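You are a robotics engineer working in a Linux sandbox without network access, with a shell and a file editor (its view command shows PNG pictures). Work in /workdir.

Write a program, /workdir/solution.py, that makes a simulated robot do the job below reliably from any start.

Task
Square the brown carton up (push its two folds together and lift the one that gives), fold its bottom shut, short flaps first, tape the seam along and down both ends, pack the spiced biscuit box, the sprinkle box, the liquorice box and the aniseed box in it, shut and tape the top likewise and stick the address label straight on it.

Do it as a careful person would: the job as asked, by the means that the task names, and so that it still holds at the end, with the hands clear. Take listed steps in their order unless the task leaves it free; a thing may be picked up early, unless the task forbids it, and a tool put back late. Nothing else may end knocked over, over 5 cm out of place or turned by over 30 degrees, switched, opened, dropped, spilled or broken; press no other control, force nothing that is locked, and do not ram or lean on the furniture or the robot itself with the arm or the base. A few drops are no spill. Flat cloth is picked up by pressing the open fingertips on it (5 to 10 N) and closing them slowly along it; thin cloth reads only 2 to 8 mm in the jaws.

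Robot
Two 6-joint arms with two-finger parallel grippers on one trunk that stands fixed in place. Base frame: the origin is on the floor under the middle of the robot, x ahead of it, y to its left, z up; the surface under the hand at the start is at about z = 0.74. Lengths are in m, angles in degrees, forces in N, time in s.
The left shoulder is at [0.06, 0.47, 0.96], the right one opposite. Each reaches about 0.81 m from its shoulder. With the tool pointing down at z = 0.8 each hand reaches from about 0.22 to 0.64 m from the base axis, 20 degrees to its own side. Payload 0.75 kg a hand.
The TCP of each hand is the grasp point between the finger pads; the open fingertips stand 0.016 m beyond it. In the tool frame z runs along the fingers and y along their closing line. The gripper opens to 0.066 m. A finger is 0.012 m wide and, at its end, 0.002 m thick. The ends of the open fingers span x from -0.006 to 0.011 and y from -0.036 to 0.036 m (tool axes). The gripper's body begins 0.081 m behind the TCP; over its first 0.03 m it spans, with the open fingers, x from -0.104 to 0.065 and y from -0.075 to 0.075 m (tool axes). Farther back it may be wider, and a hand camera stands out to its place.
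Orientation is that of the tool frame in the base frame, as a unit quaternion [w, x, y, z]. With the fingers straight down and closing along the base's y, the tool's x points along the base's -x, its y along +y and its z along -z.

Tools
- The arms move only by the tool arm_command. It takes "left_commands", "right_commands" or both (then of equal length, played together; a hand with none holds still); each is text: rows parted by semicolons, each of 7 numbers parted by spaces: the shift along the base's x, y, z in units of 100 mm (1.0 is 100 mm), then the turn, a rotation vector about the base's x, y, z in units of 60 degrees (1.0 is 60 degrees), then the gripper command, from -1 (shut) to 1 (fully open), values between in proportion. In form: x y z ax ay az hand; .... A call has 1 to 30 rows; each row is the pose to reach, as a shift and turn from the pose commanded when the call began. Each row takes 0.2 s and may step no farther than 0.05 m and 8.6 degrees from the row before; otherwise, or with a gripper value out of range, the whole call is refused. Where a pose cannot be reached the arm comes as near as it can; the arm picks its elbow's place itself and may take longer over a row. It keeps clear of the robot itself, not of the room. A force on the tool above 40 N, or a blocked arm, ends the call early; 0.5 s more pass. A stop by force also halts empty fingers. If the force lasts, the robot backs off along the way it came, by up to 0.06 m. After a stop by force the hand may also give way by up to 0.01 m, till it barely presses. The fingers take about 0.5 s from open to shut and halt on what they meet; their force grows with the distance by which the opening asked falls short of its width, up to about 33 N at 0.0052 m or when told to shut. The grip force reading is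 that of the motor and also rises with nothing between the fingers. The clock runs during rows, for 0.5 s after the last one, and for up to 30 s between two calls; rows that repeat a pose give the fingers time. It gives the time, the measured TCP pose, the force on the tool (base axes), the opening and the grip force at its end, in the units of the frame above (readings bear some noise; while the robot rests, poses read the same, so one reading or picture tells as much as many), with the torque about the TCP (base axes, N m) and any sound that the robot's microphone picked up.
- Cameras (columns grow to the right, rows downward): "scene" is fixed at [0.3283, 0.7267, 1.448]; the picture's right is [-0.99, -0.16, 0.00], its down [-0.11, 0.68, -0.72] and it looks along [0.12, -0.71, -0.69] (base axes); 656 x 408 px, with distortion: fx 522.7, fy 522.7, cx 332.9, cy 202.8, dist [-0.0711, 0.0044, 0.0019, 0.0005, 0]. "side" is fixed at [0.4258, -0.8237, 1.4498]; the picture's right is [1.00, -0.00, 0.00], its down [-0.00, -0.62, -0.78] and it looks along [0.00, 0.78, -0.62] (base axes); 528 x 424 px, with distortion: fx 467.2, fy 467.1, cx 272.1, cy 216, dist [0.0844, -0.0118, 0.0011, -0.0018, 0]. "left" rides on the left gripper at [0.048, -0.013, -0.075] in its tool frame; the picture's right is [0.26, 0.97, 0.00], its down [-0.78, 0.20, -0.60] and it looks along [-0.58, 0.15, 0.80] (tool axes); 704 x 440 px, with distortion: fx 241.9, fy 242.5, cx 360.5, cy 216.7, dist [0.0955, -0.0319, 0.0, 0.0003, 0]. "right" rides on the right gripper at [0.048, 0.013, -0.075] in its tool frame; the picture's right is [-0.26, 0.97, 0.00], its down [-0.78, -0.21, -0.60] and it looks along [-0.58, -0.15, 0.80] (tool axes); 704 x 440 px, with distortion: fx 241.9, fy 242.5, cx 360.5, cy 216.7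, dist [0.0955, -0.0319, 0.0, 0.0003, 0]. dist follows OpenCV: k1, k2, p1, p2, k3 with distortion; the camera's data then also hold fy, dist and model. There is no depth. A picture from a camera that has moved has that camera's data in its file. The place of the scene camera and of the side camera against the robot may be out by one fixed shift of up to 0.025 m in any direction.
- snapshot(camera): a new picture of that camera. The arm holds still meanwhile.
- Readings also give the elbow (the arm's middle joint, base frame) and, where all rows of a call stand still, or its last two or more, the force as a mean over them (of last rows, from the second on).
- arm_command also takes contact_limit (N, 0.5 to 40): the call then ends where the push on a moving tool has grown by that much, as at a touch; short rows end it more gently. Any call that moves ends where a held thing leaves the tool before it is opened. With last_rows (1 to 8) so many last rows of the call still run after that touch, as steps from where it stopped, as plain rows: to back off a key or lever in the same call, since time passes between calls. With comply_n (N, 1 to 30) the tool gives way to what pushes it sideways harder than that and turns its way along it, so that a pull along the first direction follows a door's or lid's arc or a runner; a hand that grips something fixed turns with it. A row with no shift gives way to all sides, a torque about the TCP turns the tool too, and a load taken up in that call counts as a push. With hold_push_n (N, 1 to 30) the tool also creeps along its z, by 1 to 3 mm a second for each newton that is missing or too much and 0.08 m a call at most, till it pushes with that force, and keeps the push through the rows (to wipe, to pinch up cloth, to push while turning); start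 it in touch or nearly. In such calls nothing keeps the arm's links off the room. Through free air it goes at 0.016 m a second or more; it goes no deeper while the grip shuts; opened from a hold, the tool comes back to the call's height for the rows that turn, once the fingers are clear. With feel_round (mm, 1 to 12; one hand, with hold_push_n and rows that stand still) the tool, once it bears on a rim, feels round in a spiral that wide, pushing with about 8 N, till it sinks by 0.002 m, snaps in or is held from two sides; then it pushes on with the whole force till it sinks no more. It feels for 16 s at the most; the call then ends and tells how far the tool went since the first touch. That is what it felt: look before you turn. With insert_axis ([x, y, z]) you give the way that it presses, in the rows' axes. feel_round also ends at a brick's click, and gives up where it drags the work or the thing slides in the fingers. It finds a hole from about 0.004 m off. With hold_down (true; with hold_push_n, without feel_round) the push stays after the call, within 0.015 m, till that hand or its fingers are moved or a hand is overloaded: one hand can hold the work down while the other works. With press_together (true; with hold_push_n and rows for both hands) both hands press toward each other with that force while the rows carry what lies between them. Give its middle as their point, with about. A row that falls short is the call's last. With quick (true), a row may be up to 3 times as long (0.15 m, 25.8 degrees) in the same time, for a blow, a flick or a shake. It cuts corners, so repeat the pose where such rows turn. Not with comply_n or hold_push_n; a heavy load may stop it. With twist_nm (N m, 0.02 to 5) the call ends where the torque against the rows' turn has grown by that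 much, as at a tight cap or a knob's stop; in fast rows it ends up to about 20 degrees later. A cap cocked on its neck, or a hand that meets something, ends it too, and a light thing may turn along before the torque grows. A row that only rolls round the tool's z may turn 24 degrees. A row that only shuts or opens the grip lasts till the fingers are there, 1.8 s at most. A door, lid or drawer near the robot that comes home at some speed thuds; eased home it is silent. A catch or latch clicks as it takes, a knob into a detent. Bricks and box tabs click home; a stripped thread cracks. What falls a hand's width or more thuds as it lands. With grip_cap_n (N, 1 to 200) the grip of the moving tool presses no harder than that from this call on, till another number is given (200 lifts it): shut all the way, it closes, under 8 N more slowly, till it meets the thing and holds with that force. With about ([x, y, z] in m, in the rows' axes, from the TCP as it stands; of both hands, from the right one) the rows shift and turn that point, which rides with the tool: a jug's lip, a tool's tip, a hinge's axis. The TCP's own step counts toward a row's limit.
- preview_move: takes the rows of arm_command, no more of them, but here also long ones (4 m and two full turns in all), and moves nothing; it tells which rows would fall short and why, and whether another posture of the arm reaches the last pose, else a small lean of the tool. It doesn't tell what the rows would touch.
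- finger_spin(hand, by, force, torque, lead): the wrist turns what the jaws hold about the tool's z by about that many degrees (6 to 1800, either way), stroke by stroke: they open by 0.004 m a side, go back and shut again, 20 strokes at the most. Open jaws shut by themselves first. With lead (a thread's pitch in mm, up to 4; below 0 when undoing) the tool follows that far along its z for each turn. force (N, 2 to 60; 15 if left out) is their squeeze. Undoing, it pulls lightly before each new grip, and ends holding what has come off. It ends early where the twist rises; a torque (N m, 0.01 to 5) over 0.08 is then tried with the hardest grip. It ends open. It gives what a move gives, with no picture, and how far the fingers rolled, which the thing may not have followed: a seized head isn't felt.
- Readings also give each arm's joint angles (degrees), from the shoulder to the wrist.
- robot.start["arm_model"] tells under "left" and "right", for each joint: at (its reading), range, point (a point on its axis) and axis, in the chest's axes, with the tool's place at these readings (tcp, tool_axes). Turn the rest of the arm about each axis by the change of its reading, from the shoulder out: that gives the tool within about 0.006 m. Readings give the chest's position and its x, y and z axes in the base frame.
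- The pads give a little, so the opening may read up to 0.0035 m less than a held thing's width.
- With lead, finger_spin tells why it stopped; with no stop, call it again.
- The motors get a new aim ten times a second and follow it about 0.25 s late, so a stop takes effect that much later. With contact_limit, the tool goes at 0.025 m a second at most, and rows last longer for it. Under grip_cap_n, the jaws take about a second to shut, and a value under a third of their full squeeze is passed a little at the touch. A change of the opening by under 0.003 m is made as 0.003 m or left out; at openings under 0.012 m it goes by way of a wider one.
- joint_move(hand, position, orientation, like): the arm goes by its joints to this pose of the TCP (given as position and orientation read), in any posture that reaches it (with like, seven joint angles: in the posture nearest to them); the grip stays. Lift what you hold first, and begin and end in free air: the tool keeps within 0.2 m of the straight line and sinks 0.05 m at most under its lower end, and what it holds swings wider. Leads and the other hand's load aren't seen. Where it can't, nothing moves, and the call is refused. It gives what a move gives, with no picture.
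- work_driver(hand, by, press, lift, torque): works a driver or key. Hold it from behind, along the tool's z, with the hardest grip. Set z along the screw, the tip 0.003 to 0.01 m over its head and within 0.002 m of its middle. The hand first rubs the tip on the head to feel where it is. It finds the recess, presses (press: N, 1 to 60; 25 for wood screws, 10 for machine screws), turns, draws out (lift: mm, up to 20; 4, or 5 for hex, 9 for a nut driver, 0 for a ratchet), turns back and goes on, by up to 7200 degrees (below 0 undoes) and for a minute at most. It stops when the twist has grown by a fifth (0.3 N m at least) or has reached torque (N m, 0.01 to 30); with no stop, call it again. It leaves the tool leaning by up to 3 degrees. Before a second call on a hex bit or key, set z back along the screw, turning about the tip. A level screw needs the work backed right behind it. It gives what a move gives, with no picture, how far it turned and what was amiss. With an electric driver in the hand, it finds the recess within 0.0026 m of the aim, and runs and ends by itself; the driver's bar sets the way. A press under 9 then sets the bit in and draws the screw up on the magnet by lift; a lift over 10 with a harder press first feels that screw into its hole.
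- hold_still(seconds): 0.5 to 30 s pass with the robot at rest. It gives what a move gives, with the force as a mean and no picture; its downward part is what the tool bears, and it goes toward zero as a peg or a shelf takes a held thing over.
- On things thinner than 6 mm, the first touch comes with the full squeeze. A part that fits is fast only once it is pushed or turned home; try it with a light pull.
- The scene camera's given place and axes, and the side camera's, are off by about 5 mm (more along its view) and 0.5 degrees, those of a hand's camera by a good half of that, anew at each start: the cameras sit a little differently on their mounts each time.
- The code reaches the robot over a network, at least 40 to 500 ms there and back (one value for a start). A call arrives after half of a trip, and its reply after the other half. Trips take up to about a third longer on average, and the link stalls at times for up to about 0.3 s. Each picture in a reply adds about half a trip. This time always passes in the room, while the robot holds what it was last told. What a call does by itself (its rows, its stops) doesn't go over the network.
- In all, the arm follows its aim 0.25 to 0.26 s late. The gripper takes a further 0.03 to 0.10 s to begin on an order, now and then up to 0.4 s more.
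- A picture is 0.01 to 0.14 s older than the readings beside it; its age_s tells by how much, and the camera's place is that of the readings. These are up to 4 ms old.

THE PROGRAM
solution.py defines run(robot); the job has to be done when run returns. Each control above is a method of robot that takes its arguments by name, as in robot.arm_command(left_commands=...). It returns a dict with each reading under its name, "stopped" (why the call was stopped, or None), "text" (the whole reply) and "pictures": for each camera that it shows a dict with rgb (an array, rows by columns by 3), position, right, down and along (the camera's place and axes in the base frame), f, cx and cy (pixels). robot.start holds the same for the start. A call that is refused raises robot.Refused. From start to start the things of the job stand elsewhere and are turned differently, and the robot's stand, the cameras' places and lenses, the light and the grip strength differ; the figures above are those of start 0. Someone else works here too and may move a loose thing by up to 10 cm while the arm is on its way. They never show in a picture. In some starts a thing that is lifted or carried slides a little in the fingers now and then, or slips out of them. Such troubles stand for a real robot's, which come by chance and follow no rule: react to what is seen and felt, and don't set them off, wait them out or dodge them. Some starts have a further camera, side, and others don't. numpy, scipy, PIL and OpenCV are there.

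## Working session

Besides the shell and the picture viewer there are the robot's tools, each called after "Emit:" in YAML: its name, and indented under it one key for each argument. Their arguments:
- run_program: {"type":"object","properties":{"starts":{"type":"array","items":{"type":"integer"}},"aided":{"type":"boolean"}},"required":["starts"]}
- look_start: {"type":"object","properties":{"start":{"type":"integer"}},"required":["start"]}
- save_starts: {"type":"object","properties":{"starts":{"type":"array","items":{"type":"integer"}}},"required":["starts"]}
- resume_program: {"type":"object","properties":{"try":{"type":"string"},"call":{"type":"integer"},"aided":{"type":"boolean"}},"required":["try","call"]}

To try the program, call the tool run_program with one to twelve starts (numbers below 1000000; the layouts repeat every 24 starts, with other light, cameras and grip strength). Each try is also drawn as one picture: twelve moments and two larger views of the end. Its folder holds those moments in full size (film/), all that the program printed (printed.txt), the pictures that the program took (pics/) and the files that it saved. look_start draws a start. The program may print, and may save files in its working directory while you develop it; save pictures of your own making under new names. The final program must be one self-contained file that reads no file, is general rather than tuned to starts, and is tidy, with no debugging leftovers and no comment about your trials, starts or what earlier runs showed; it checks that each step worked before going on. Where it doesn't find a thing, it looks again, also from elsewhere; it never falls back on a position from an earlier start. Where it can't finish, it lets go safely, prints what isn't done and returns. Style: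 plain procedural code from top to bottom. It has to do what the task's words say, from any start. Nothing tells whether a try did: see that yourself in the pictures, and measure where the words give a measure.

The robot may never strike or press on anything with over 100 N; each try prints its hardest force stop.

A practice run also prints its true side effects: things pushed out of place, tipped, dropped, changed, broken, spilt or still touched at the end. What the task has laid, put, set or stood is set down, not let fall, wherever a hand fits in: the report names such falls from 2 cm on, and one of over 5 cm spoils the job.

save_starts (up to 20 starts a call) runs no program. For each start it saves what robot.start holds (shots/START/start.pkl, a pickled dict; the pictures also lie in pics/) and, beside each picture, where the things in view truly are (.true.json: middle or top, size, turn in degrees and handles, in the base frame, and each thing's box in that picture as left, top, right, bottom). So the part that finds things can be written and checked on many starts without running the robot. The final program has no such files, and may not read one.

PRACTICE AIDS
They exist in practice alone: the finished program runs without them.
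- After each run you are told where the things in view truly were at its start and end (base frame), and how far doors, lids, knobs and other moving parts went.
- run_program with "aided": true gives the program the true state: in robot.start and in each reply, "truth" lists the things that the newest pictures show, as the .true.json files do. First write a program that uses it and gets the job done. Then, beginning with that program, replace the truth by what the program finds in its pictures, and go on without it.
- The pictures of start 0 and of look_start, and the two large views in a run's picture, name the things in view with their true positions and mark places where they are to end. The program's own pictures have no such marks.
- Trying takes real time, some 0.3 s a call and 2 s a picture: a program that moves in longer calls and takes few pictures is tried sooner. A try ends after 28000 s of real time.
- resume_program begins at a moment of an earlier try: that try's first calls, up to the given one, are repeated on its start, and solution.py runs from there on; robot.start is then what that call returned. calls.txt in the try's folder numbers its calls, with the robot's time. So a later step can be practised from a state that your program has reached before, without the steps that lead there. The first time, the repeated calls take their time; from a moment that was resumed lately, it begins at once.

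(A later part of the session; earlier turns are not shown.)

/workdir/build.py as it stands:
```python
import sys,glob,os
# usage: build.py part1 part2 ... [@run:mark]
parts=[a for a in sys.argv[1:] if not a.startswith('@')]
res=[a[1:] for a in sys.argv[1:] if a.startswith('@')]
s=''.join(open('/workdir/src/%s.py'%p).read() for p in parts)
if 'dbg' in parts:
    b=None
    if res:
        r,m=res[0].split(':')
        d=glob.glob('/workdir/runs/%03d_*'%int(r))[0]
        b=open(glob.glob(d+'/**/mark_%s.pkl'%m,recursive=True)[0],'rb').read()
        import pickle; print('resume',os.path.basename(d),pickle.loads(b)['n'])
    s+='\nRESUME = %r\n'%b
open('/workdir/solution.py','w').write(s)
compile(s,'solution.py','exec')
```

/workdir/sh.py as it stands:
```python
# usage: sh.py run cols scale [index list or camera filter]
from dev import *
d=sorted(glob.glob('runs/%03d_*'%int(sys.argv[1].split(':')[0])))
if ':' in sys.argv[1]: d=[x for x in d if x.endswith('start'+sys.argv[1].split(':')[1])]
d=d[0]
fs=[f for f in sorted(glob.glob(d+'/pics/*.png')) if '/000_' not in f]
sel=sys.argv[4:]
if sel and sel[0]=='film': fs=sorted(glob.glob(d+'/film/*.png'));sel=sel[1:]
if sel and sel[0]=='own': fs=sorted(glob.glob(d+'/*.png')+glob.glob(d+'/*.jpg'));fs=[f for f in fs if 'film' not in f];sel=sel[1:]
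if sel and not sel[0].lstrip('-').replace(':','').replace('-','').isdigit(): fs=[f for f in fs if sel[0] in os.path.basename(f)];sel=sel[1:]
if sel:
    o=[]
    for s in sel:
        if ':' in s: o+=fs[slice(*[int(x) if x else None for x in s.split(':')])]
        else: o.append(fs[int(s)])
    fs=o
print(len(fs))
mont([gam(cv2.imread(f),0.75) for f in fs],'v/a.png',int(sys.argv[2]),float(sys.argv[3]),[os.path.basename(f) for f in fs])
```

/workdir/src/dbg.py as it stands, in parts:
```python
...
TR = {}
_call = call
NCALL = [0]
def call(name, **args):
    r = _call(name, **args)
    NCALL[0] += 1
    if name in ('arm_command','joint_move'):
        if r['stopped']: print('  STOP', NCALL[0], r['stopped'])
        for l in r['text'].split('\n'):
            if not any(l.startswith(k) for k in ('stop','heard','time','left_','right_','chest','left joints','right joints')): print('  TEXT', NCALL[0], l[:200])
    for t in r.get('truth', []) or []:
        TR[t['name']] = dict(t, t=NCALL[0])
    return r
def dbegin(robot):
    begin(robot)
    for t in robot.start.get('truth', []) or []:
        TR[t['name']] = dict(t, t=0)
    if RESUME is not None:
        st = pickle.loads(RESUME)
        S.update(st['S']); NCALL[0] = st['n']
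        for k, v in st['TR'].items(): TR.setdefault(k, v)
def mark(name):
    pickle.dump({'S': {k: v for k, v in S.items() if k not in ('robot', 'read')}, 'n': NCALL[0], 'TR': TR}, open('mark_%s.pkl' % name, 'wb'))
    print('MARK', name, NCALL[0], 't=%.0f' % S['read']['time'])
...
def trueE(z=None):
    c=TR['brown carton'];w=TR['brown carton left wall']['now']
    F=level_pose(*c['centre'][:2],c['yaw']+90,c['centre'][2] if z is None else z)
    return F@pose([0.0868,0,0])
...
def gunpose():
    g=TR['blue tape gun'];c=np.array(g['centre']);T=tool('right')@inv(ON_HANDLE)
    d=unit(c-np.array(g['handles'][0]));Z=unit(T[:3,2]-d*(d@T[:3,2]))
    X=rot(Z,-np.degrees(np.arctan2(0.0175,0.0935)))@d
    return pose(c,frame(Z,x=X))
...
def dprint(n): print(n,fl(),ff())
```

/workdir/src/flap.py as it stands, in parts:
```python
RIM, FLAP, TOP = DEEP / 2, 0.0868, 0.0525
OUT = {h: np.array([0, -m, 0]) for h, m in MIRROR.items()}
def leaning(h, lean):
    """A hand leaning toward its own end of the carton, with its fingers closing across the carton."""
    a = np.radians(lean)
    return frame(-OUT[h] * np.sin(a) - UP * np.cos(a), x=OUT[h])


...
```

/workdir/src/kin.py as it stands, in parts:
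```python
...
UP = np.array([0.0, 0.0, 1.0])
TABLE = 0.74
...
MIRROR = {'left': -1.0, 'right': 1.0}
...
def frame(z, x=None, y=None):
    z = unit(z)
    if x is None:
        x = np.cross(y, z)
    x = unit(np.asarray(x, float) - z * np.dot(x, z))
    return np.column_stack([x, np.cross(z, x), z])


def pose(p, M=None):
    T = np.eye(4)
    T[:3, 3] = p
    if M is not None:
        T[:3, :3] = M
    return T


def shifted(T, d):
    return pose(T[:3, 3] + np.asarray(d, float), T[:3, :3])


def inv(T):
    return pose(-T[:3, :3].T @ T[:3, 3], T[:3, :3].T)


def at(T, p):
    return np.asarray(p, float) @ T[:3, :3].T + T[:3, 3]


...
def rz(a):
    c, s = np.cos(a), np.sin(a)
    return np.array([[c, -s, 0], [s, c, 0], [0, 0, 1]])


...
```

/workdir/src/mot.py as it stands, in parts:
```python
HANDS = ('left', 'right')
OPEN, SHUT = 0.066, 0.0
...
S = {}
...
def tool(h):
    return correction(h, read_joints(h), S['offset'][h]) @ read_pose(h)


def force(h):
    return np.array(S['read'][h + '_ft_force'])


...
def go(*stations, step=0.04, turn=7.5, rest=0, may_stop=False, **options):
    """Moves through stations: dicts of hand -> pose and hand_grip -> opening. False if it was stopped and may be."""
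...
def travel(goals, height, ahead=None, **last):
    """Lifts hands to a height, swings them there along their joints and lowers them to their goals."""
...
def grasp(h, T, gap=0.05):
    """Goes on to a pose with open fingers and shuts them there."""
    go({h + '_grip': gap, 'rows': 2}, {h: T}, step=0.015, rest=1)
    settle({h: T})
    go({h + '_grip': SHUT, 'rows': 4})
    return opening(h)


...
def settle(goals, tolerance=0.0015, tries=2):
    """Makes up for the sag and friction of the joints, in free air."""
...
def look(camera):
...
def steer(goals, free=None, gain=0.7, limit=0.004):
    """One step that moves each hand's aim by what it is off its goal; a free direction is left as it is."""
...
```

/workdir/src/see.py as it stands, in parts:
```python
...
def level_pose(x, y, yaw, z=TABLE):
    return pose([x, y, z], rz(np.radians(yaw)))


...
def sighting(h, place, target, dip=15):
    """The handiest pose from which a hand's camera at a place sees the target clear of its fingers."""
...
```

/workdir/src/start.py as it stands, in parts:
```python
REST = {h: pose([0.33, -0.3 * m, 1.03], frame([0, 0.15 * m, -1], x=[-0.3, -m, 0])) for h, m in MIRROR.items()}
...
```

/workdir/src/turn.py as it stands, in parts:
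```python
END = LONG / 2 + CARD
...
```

View /workdir/v/a.png

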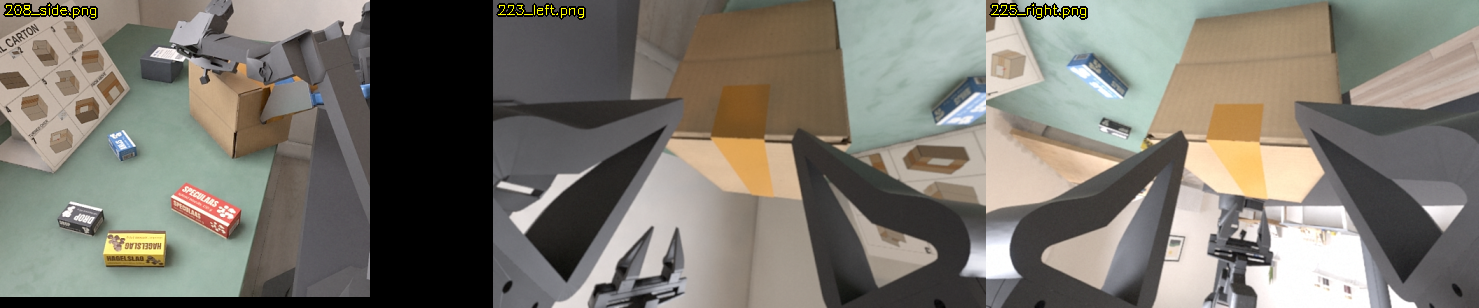

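```bash
cd /workdir; cat > src/tape.py <<'EOF'


ROLLER, ROLLER_RADIUS = np.array([0.143, -0.049, 0.0]), 0.012
ON_HANDLE = pose([-0.04, -0.016, -0.006], frame([0.616, 0, -0.788], x=[1, 0, 0]))
PAST_END, LEG, STEEP, LOW = END + ROLLER_RADIUS, 0.075, 100, 25


def gun_at(E, across, along, height, angle):
    """The right hand, with the gun's roller at this place over the top of the carton E and its handle raised by an angle."""
    a = np.radians(angle)
    M = frame([-1, 0, 0], x=[0, -np.cos(a), -np.sin(a)])
    return E @ pose([across, along, TOP + height] - M @ ROLLER, M) @ S['held']


def roller(E, T):
    return at(inv(E) @ T @ inv(S['held']), ROLLER) - TOP * UP


def roll(E, along, height, angle, step=0.006):
    """Shifts the roller's aim and steers it on to the seam. Gives where it has got to and the torque on the hand."""
    aim = roller(E, S['aim']['right']) + [-0.6 * roller(E, tool('right'))[0], along, height]
    go({'right': gun_at(E, *aim, angle)}, step=step, turn=4, rest=1)
    st(aim)
    return (*roller(E, tool('right'))[1:], np.array(S['read']['right_ft_torque']) @ E[:3, 0])


def bear_on(E, way, angle, torque):
    """Moves the roller's aim in steps until the torque on the hand has passed a value."""
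    for _ in range(10):
        along, height, now = roll(E, *way, angle)
        if now / torque > 1:
            return along, height
    raise RuntimeError('the tape gun does not bear on the carton')


def on_both_flaps(E, height):
    M = leaning('left', 40)
    return E @ pose([0, 0.05, TOP + height] - M @ [0.008, 0, 0.016], M)


def on_top(E, height):
    """The left hand's shut fingertips on the far half of the carton's top, out of the gun's way."""
    M = rz(np.radians(-65)) @ leaning('left', 50)
    return E @ pose([0.06, 0.02, TOP + height] - M @ [0.008, 0, 0.016], M)


def press_down(T, newtons):
    """Sinks the left hand toward a pose under the surface until it pushes with a force."""
    for _ in range(10):
        if force('left')[2] > newtons and tool('left')[2, 3] < T[2, 3] + 0.014:
            return
        go(steer({'left': T}, limit=0.006), rest=1)


def hold_flaps(E):
    settle({'left': on_both_flaps(E, 0.07)})
    go({'left': on_both_flaps(E, 0.025)}, step=0.012, rest=1)
    go({'left_grip': 0.04, 'rows': 2})
    press_down(on_both_flaps(E, -0.01), 15)


def lay_tape(E):
    """Rolls the tape up the right end, along the seam and down the left end, and cuts it."""
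    start = np.array([-PAST_END - 0.012, -LEG])
    go({'right': gun_at(E, 0, *start, STEEP)}, step=0.012, rest=1)
    for _ in range(2):
        y, z, free = roll(E, *(start - roller(E, tool('right'))[1:]), STEEP)
    roll(E, 0.02, 0, STEEP)
    wall, z = bear_on(E, (0.005, 0), STEEP, free - 0.75)
    y, z, _ = roll(E, 0, -0.012 - z, STEEP)
    for _ in range(8):
        if z < 0.009:
            y, z, _ = roll(E, -0.002, 0.008, STEEP)
    roll(E, max(wall + 0.024 - y, 0.004), 0, STEEP)
    roll(E, 0, -0.008, STEEP)
    y, top = bear_on(E, (0.002, -0.004), STEEP, free + 0.33)
    y, z, _ = roll(E, -0.04 - y, 0, STEEP)
    aside = shifted(on_top(E, 0.05), E[:3, :3] @ [0.03, 0.03, 0])
    go({'left': tool('left')}, {'left': on_both_flaps(E, 0.05)}, {'left': aside, 'left_grip': SHUT}, step=0.015)
    y, z, _ = roll(E, 0.02 - y, 0, STEEP)
    y, z, _ = roll(E, 0.08 - y, 0, STEEP)
    roll(E, 0, 0.004, 60)
    roll(E, 0, 0.004, LOW)
    y, top = bear_on(E, (0.002, -0.004), LOW, free - 0.35)
    go({'left': on_top(E, 0.02)}, {'left': on_top(E, 0), 'step': 0.008}, rest=1)
    press_down(on_top(E, -0.01), 20)
    y, z, _ = roll(E, wall + 2 * PAST_END - 0.025 - y, 0, LOW)
    for _ in range(12):
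        if z > top - 0.005:
            y, z, _ = roll(E, 0.005, 0, LOW)
    roll(E, -0.012, -0.002, LOW)
    y, z = bear_on(E, (-0.005, 0), LOW, free + 0.7)
    y, z, _ = roll(E, 0, (-LEG - z) / 2, LOW)
    roll(E, 0, -LEG - z, LOW)
    roll(E, 0.006, 0, 45)
    roll(E, 0.008, 0, 60)
    roll(E, 0.03, 0, 60)
    go({'left': tool('left')}, {'left': aside}, step=0.015)


def fetch_gun(G):
    H = G @ ON_HANDLE
    travel({'right': shifted(H, 0.06 * UP)}, 0.95, right_grip=0.05)
    grasp('right', H)
    go({'right': shifted(H, 0.08 * UP)}, step=0.01, rest=2)


def return_gun(G):
    H = G @ ON_HANDLE
    travel({'right': shifted(H, 0.07 * UP)}, 1.17)
    go({'right': H}, step=0.008, rest=2)
    go({'right_grip': 0.05, 'rows': 3}, {'right': shifted(H, 0.06 * UP)}, step=0.02)
EOF
cat >> src/dbg.py <<'EOF'
def mm(v): return ' '.join('%.0f'%x for x in np.array(v)*1000)
def st(aim):
    E=trueE(S['E'][2,3]);G=gunpose();S['read']['shown']=1
    print(mm(aim),'|',mm(roller(S['E'],tool('right'))),'|',mm(at(inv(E),at(G,ROLLER))-[0,0,TOP]),'|',mm(at(inv(S['E']),E[:3,3])[:2]),'|F%.0f'%force('right')[2],'M%.2f'%(np.array(S['read']['right_ft_torque'])@E[:3,0]),S['read'].get('heard') or '')
def lying():
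    g=TR['blue tape gun'];c=np.array(g['centre']);d=c-np.array(g['handles'][0])
    return level_pose(c[0],c[1],np.degrees(np.arctan2(d[1],d[0])-np.arctan2(0.0175,0.0935)),0.769)
def ends(E):
    for h in HANDS:
        T=sighting(h,at(E,OUT[h]*0.25+[-0.04*MIRROR[h],0,0.14]),at(E,OUT[h]*0.12+[0,0,0.01]))
        travel({h:T},1.05,**{h+'_grip':OPEN});look(h)
EOF
python3 - <<'EOF'
s=open('src/dbg.py').read()
s=s.replace("    r = _call(name, **args)\n","    if S['read'].get('heard') and not S['read'].get('shown'): print('  heard',NCALL[0],S['read']['heard']);S['read']['shown']=1\n    r = _call(name, **args)\n")
open('src/dbg.py','w').write(s)
EOF
echo 'def st(*a): pass' >> dry.py
cat > src/e3.py <<'EOF'
def run(robot):
    dbegin(robot)
    S['held']=inv(gunpose())@tool('right')
    go({'left':tool('left')},{'left':on_both_flaps(trueE(TABLE+0.1365),0.07)},step=0.015)
    E=trueE(TABLE+0.1365);hold_flaps(E);dprint('held');S['E']=trueE(TABLE+0.1365);print(mm(at(inv(E),S['E'][:3,3])))
    lay_tape(S['E'])
    travel({'left':shifted(REST['left'],[0.1,0.05,0])},1.03)
    return_gun(level_pose(0.459,-0.393,-10,0.769));travel(REST,1.05);mark('taped')
    ends(trueE(TABLE+0.1365))
EOF
python3 build.py kin cam mot see dbg start sq stand flap turn tape e3 @64:gun
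```

```text
resume 064_start18 123
```

Emit:
resume_program:
  try: "064_start18"
  call: 123
  aided: true

```text
start 18: the program crashed; ended at 330 s after 39 calls; force stops 0; side effects: parcel back bottom is still touched; parcel front bottom is still touched; parcel gun is still touched; picture: runs/073_start18/film.png
truly, at the start (base frame, m): brown carton middle [0.45, 0.035, 0.742], turned -90.0 degrees; spiced biscuit box middle [0.371, 0.256, 0.76], turned 163.0 degrees; brown carton inside top [0.405, 0.035, 0.828], turned -90.0 degrees; sprinkle box middle [0.468, 0.392, 0.76], turned 17.0 degrees; liquorice box middle [0.609, 0.355, 0.755], turned 0.0 degrees; aniseed box middle [0.637, 0.107, 0.756], turned -41.0 degrees; address label middle [0.665, -0.32, 0.815], turned -90.0 degrees; brown carton front bottom flap middle [0.356, 0.035, 0.742], turned to 0.0 degrees (shut 90.0, open 0.0); brown carton back bottom flap middle [0.356, -0.135, 0.752], turned to 0.0 degrees (shut 90.0, open 0.0); brown carton left bottom flap middle [0.36, 0.07, 0.749], turned to 0.0 degrees (shut 90.0, open 0.0); brown carton right bottom flap middle [0.36, -0.17, 0.745], turned to -0.0 degrees (shut 90.0, open 0.0); brown carton back wall middle [0.45, -0.135, 0.752], turned to 178.0 degrees (shut 90.0, open 0.0); brown carton left wall middle [0.45, 0.07, 0.749], turned to 2.0 degrees (shut 90.0, open 0.0); brown carton right wall middle [0.45, -0.17, 0.745], turned to 2.0 degrees (shut 90.0, open 0.0); brown carton left top flap middle [0.54, 0.07, 0.749], turned to 0.0 degrees (shut 90.0, open 0.0); brown carton front top flap middle [0.544, 0.035, 0.742], turned to 0.0 degrees (shut 90.0, open 0.0)
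truly, at the end (base frame, m): brown carton middle [0.336, -0.168, 0.876], turned -45.0 degrees; spiced biscuit box middle [0.371, 0.256, 0.76], turned 163.0 degrees; brown carton inside top [0.397, -0.106, 0.921], turned -45.0 degrees; sprinkle box middle [0.468, 0.392, 0.76], turned 17.0 degrees; liquorice box middle [0.609, 0.355, 0.755], turned 0.0 degrees; aniseed box middle [0.639, 0.107, 0.756], turned -42.0 degrees; address label middle [0.665, -0.32, 0.815], turned -90.0 degrees; brown carton left bottom flap middle [0.341, -0.051, 0.923], turned to 90.0 degrees (shut 90.0, open 0.0); brown carton front bottom flap middle [0.367, -0.137, 0.927], turned to 90.3 degrees (shut 90.0, open 0.0); blue tape gun middle [0.516, -0.246, 1.075], turned 62.0 degrees; brown carton back bottom flap middle [0.428, -0.075, 0.927], turned to 90.3 degrees (shut 90.0, open 0.0); brown carton left wall middle [0.311, -0.021, 0.876], turned to 89.9 degrees (shut 90.0, open 0.0); brown carton back wall middle [0.458, -0.045, 0.876], turned to 90.1 degrees (shut 90.0, open 0.0); brown carton right bottom flap middle [0.453, -0.162, 0.923], turned to 90.0 degrees (shut 90.0, open 0.0); brown carton left top flap middle [0.311, -0.021, 0.787], turned to -0.0 degrees (shut 90.0, open 0.0); brown carton right wall middle [0.484, -0.192, 0.876], turned to 89.9 degrees (shut 90.0, open 0.0)
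truly, parts that move: brown carton front bottom flap turns from 90 (shut) to 0 (open) degrees: 0 at the start, 0 to 90.3 on the way, 90.3 at the end; brown carton back bottom flap turns from 90 (shut) to 0 (open) degrees: 0 at the start, 0 to 90.3 on the way, 90.3 at the end; brown carton left bottom flap turns from 90 (shut) to 0 (open) degrees: 0 at the start, 0 to 90 on the way, 90 at the end; brown carton right bottom flap turns from 90 (shut) to 0 (open) degrees: -0 at the start, -0 to 90 on the way, 90 at the end; brown carton back wall turns from 90 (shut) to 0 (open) degrees: 178 at the start, 89.8 to 178 on the way, 90.1 at the end; brown carton left wall turns from 90 (shut) to 0 (open) degrees: 2 at the start, 2 to 90.2 on the way, 89.9 at the end; brown carton right wall turns from 90 (shut) to 0 (open) degrees: 2 at the start, 2 to 90.2 on the way, 89.9 at the end; brown carton left top flap turns from 90 (shut) to 0 (open) degrees: 0 at the start, 0 to 0 on the way, -0 at the end
held C[0.336, -0.168, 0.876] y-45 t90 w90 L90 R90 F90 B90 F[-2  0 16][-2  0 -5]
-1 -1 0
2 -147 -71 | -3 -147 -76 | -4 -146 -76 | 0 0 |F-4 M0.09 
4 -148 -70 | -1 -148 -74 | -2 -147 -75 | 0 0 |F-7 M-0.01 
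5 -128 -70 | -1 -137 -80 | -1 -138 -81 | 0 0 |F-3 M-0.21 
6 -123 -70 | -1 -137 -80 | -2 -136 -80 | 0 0 |F-3 M-0.37 
7 -118 -70 | -2 -136 -80 | -2 -138 -81 | 0 0 |F-3 M-0.49 
8 -113 -70 | -1 -135 -81 | -1 -138 -82 | 0 0 |F-4 M-0.57 
8 -108 -70 | 0 -133 -81 | -1 -136 -82 | 0 0 |F-3 M-0.64 
8 -103 -70 | 1 -131 -80 | 0 -137 -82 | 0 0 |F-4 M-0.73 
8 -98 -70 | 1 -128 -79 | 1 -138 -83 | 0 0 |F-3 M-0.82 
7 -98 -3 | -2 -125 -18 | -4 -137 -23 | 0 0 |F-9 M-0.95 rip
8 -100 5 | -0 -125 -3 | -2 -139 -8 | 0 0 |F-6 M-0.86 rip
8 -102 13 | 2 -117 9 | -0 -127 5 | 0 0 |F-6 M-0.36 
7 -89 13 | 3 -118 9 | 1 -128 4 | 0 0 |F1 M-0.66 rip
5 -89 5 | 4 -118 9 | 1 -128 5 | 0 0 |F5 M-0.65 
3 -87 1 | 3 -118 9 | 1 -127 5 | 0 0 |F7 M-0.83 
0 -85 -3 | 3 -118 9 | 0 -126 6 | 0 0 |F8 M-0.78 
-1 -83 -7 | 3 -117 10 | -1 -128 5 | 0 0 |F10 M-0.71 
-3 -81 -11 | 3 -117 9 | -1 -129 5 | 0 0 |F13 M-0.75 
-5 -79 -15 | 3 -117 10 | 0 -128 5 | 0 0 |F15 M-0.71 
-7 -77 -19 | 3 -117 10 | -1 -128 6 | 0 0 |F15 M-0.69 
-8 -75 -23 | 3 -118 10 | 1 -129 6 | 0 0 |F18 M-0.70 
-10 -73 -27 | 4 -118 10 | -0 -129 6 | 0 0 |F19 M-0.63 
-12 -71 -31 | 3 -117 10 | -0 -129 6 | 0 0 |F22 M-0.67 
-14 -69 -35 | 4 -117 10 | 2 -128 6 | 0 0 |F24 M-0.62 
Traceback (most recent call last):
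  File "solution.py", line 1043, in run
    lay_tape(S['E'])
    ~~~~~~~~^^^^^^^^
  File "solution.py", line 1001, in lay_tape
    y, top = bear_on(E, (0.002, -0.004), STEEP, free + 0.33)
             ~~~~~~~^^^^^^^^^^^^^^^^^^^^^^^^^^^^^^^^^^^^^^^^
  File "solution.py", line 958, in bear_on
    raise RuntimeError('the tape gun does not bear on the carton')
RuntimeError: the tape gun does not bear on the carton
```

```bash
cd /workdir; head -n 6 runs/073*/printed.txt; python3 sh.py 73 2 0.8 -2:
```

```text
held C[0.336, -0.168, 0.876] y-45 t90 w90 L90 R90 F90 B90 F[-2  0 16][-2  0 -5]
-1 -1 0
2 -147 -71 | -3 -147 -76 | -4 -146 -76 | 0 0 |F-4 M0.09 
4 -148 -70 | -1 -148 -74 | -2 -147 -75 | 0 0 |F-7 M-0.01 
5 -128 -70 | -1 -137 -80 | -1 -138 -81 | 0 0 |F-3 M-0.21 
6 -123 -70 | -1 -137 -80 | -2 -136 -80 | 0 0 |F-3 M-0.37 
1
```

View /workdir/v/a.png

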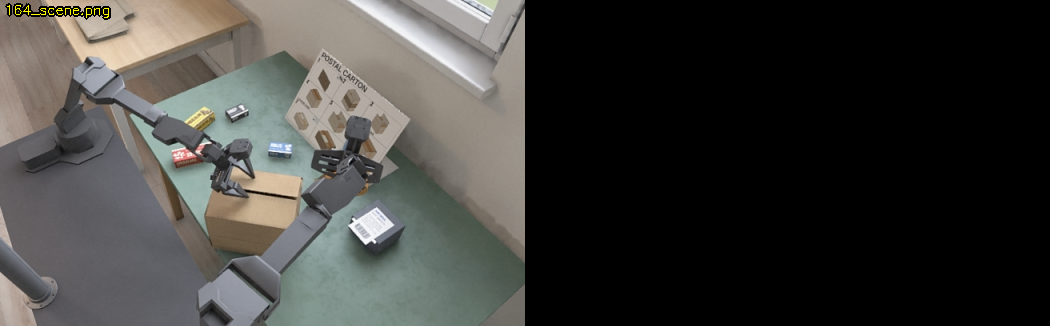

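```bash
cd /workdir; python3 - <<'EOF'
s=open('src/tape.py').read()
a=s.index("    wall, z = bear_on");b=s.index("    y, z, _ = roll(E, -0.04 - y")
s=s[:a]+'''    y, z = bear_on(E, (0.005, 0), STEEP, free - 0.62)
    y, z, torque = roll(E, 0, -0.006 - z, STEEP)
    for _ in range(8):
        if torque < free - 0.2 or z < 0.012:
            y, z, torque = roll(E, -0.001, 0.007, STEEP)
    roll(E, 0.008, 0, STEEP)
    roll(E, 0, -0.008, STEEP)
    y, top = bear_on(E, (0.002, -0.004), STEEP, free + 0.33)
'''+s[b:]
s=s.replace("wall + 2 * PAST_END - 0.025 - y","END - 0.015 - y").replace("free + 0.7)","free + 0.65)")
open('src/tape.py','w').write(s)
EOF
python3 build.py kin cam mot see dbg start sq stand flap turn tape e3 @64:gun
```

```text
resume 064_start18 123
```

Emit:
resume_program:
  try: "064_start18"
  call: 123
  aided: true

```text
start 18: the program crashed; ended at 377 s after 63 calls; force stops 0; side effects: parcel back bottom is still touched; parcel gun is still touched; picture: runs/074_start18/film.png
truly, at the start (base frame, m): brown carton middle [0.45, 0.035, 0.742], turned -90.0 degrees; spiced biscuit box middle [0.371, 0.256, 0.76], turned 163.0 degrees; brown carton inside top [0.405, 0.035, 0.828], turned -90.0 degrees; sprinkle box middle [0.468, 0.392, 0.76], turned 17.0 degrees; liquorice box middle [0.609, 0.355, 0.755], turned 0.0 degrees; aniseed box middle [0.637, 0.107, 0.756], turned -41.0 degrees; address label middle [0.665, -0.32, 0.815], turned -90.0 degrees; brown carton front bottom flap middle [0.356, 0.035, 0.742], turned to 0.0 degrees (shut 90.0, open 0.0); brown carton back bottom flap middle [0.356, -0.135, 0.752], turned to 0.0 degrees (shut 90.0, open 0.0); brown carton left bottom flap middle [0.36, 0.07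, 0.749], turned to 0.0 degrees (shut 90.0, open 0.0); brown carton right bottom flap middle [0.36, -0.17, 0.745], turned to -0.0 degrees (shut 90.0, open 0.0); brown carton back wall middle [0.45, -0.135, 0.752], turned to 178.0 degrees (shut 90.0, open 0.0); brown carton left wall middle [0.45, 0.07, 0.749], turned to 2.0 degrees (shut 90.0, open 0.0); brown carton right wall middle [0.45, -0.17, 0.745], turned to 2.0 degrees (shut 90.0, open 0.0); brown carton left top flap middle [0.54, 0.07, 0.749], turned to 0.0 degrees (shut 90.0, open 0.0); brown carton front top flap middle [0.544, 0.035, 0.742], turned to 0.0 degrees (shut 90.0, open 0.0)
truly, at the end (base frame, m): brown carton middle [0.357, -0.187, 0.876], turned -41.0 degrees; spiced biscuit box middle [0.371, 0.256, 0.76], turned 163.0 degrees; brown carton inside top [0.414, -0.121, 0.921], turned -41.0 degrees; sprinkle box middle [0.468, 0.392, 0.76], turned 17.0 degrees; liquorice box middle [0.609, 0.355, 0.755], turned 0.0 degrees; aniseed box middle [0.639, 0.107, 0.756], turned -42.0 degrees; address label middle [0.665, -0.32, 0.815], turned -90.0 degrees; brown carton back bottom flap middle [0.443, -0.089, 0.927], turned to 90.3 degrees (shut 90.0, open 0.0); blue tape gun middle [0.241, 0.034, 1.042], turned -46.0 degrees; brown carton left bottom flap middle [0.355, -0.069, 0.923], turned to 90.0 degrees (shut 90.0, open 0.0); brown carton back wall middle [0.472, -0.056, 0.876], turned to 90.1 degrees (shut 90.0, open 0.0); brown carton front bottom flap middle [0.385, -0.154, 0.927], turned to 90.2 degrees (shut 90.0, open 0.0); brown carton left wall middle [0.323, -0.041, 0.876], turned to 89.9 degrees (shut 90.0, open 0.0); brown carton right bottom flap middle [0.473, -0.174, 0.923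], turned to 90.0 degrees (shut 90.0, open 0.0); brown carton back top flap middle [0.471, -0.057, 0.783], turned to 0.4 degrees (shut 90.0, open 0.0); brown carton right wall middle [0.506, -0.202, 0.876], turned to 89.9 degrees (shut 90.0, open 0.0)
truly, parts that move: brown carton front bottom flap turns from 90 (shut) to 0 (open) degrees: 0 at the start, 0 to 90.3 on the way, 90.2 at the end; brown carton back bottom flap turns from 90 (shut) to 0 (open) degrees: 0 at the start, 0 to 90.3 on the way, 90.3 at the end; brown carton left bottom flap turns from 90 (shut) to 0 (open) degrees: 0 at the start, 0 to 90 on the way, 90 at the end; brown carton right bottom flap turns from 90 (shut) to 0 (open) degrees: -0 at the start, -0 to 90 on the way, 90 at the end; brown carton back wall turns from 90 (shut) to 0 (open) degrees: 178 at the start, 89.8 to 178 on the way, 90.1 at the end; brown carton left wall turns from 90 (shut) to 0 (open) degrees: 2 at the start, 2 to 90.2 on the way, 89.9 at the end; brown carton right wall turns from 90 (shut) to 0 (open) degrees: 2 at the start, 2 to 90.2 on the way, 89.9 at the end; brown carton left top flap turns from 90 (shut) to 0 (open) degrees: 0 at the start, 0 to 0 on the way, -0 at the end
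-128 -69 | -2 -137 -80 | -1 -138 -80 | 0 0 |F-4 M-0.23 
6 -123 -69 | -1 -136 -80 | -2 -136 -80 | 0 0 |F-3 M-0.37 
7 -118 -69 | -2 -136 -80 | -2 -138 -80 | 0 0 |F-4 M-0.51 
7 -113 -69 | -1 -135 -80 | -0 -137 -81 | 0 0 |F-2 M-0.59 
8 -108 -69 | 0 -133 -80 | -0 -137 -82 | 0 0 |F-4 M-0.67 
8 -108 5 | -0 -131 -8 | -1 -136 -10 | 0 0 |F-8 M-0.69 rip, rip
8 -109 12 | 1 -128 3 | 0 -132 1 | 0 0 |F-5 M-0.44 
7 -110 19 | 1 -119 10 | 1 -124 9 | 0 0 |F-6 M-0.07 
6 -111 26 | 0 -116 19 | -0 -118 18 | 0 0 |F-8 M-0.03 
6 -103 26 | 4 -106 16 | 3 -109 14 | 0 0 |F-1 M0.08 
4 -103 18 | 2 -104 12 | 2 -106 10 | 0 0 |F0 M0.13 
3 -101 14 | 2 -104 11 | 3 -105 9 | 0 0 |F1 M0.19 
2 -99 10 | 1 -101 11 | 1 -103 9 | 0 0 |F3 M0.27 rip
1 -97 6 | 1 -98 11 | -0 -97 10 | 0 0 |F4 M0.37 rip
0 -39 6 | 3 -41 10 | 1 -39 10 | 0 0 |F4 M0.36 rip, rip
-1 23 6 | -1 21 10 | -2 21 9 | 0 0 |F4 M0.24 rip, rip
-1 82 6 | -1 80 10 | -3 82 10 | 0 0 |F-1 M0.13 rip, rip
-0 82 10 | -1 82 11 | -8 83 11 | 0 0 |F-4 M0.11 
1 82 14 | -3 81 9 | -10 81 13 | 0 0 |F-4 M0.18 rip
2 84 10 | -0 81 9 | -10 82 12 | 0 0 |F-2 M-0.13 
2 86 6 | 1 82 9 | -8 81 12 | 0 0 |F-0 M-0.47 rip
1 112 6 | -0 109 8 | -9 108 12 | 0 0 |F-2 M-0.19 rip
1 117 6 | 1 111 8 | -8 113 12 | 0 0 |F-2 M-0.29 
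1 122 6 | -1 120 7 | -10 119 11 | 0 0 |F-3 M-0.15 
1 127 6 | -1 129 2 | -12 128 6 | 0 0 |F-5 M0.23 
2 115 4 | -1 127 3 | -10 127 5 | 0 0 |F4 M-0.28 
3 110 4 | -0 127 3 | -9 127 6 | 0 0 |F4 M-0.22 
3 105 4 | 0 126 3 | -10 125 7 | 0 0 |F4 M-0.02 
3 100 4 | 1 126 4 | -8 125 7 | 0 0 |F3 M0.04 
2 95 4 | 1 126 5 | -8 125 8 | 0 0 |F5 M0.18 
2 90 4 | 0 122 5 | -10 125 6 | 1 -2 |F5 M0.10 
2 85 4 | 1 122 5 | -10 125 6 | 1 -2 |F5 M0.21 
1 80 4 | -1 117 5 | -9 124 7 | -0 -7 |F5 M0.21 
2 75 4 | -1 115 6 | -8 125 6 | -0 -8 |F5 M0.33 
2 70 4 | -0 115 6 | -9 125 6 | -0 -10 |F5 M0.32 
2 65 4 | 1 102 5 | -6 126 7 | 1 -22 |F5 M0.13 
Traceback (most recent call last):
  File "solution.py", line 1043, in run
    lay_tape(S['E'])
    ~~~~~~~~^^^^^^^^
  File "solution.py", line 1017, in lay_tape
    y, z = bear_on(E, (-0.005, 0), LOW, free + 0.65)
           ~~~~~~~^^^^^^^^^^^^^^^^^^^^^^^^^^^^^^^^^^
  File "solution.py", line 958, in bear_on
    raise RuntimeError('the tape gun does not bear on the carton')
RuntimeError: the tape gun does not bear on the carton
```

```bash
cd /workdir; head -n 10 runs/074*/printed.txt; python3 sh.py 74 2 0.8 -2:
```

```text
held C[0.336, -0.168, 0.876] y-45 t90 w90 L90 R90 F90 B90 F[-2  2 17][-2  0 -5]
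-1 -1 0
2 -146 -71 | -4 -146 -77 | -3 -144 -77 | 0 0 |F-6 M0.01 
5 -148 -69 | -1 -147 -74 | -0 -145 -75 | 0 0 |F-6 M-0.01 
5 -128 -69 | -2 -137 -80 | -1 -138 -80 | 0 0 |F-4 M-0.23 
6 -123 -69 | -1 -136 -80 | -2 -136 -80 | 0 0 |F-3 M-0.37 
7 -118 -69 | -2 -136 -80 | -2 -138 -80 | 0 0 |F-4 M-0.51 
7 -113 -69 | -1 -135 -80 | -0 -137 -81 | 0 0 |F-2 M-0.59 
8 -108 -69 | 0 -133 -80 | -0 -137 -82 | 0 0 |F-4 M-0.67 
8 -108 5 | -0 -131 -8 | -1 -136 -10 | 0 0 |F-8 M-0.69 rip, rip
1
```

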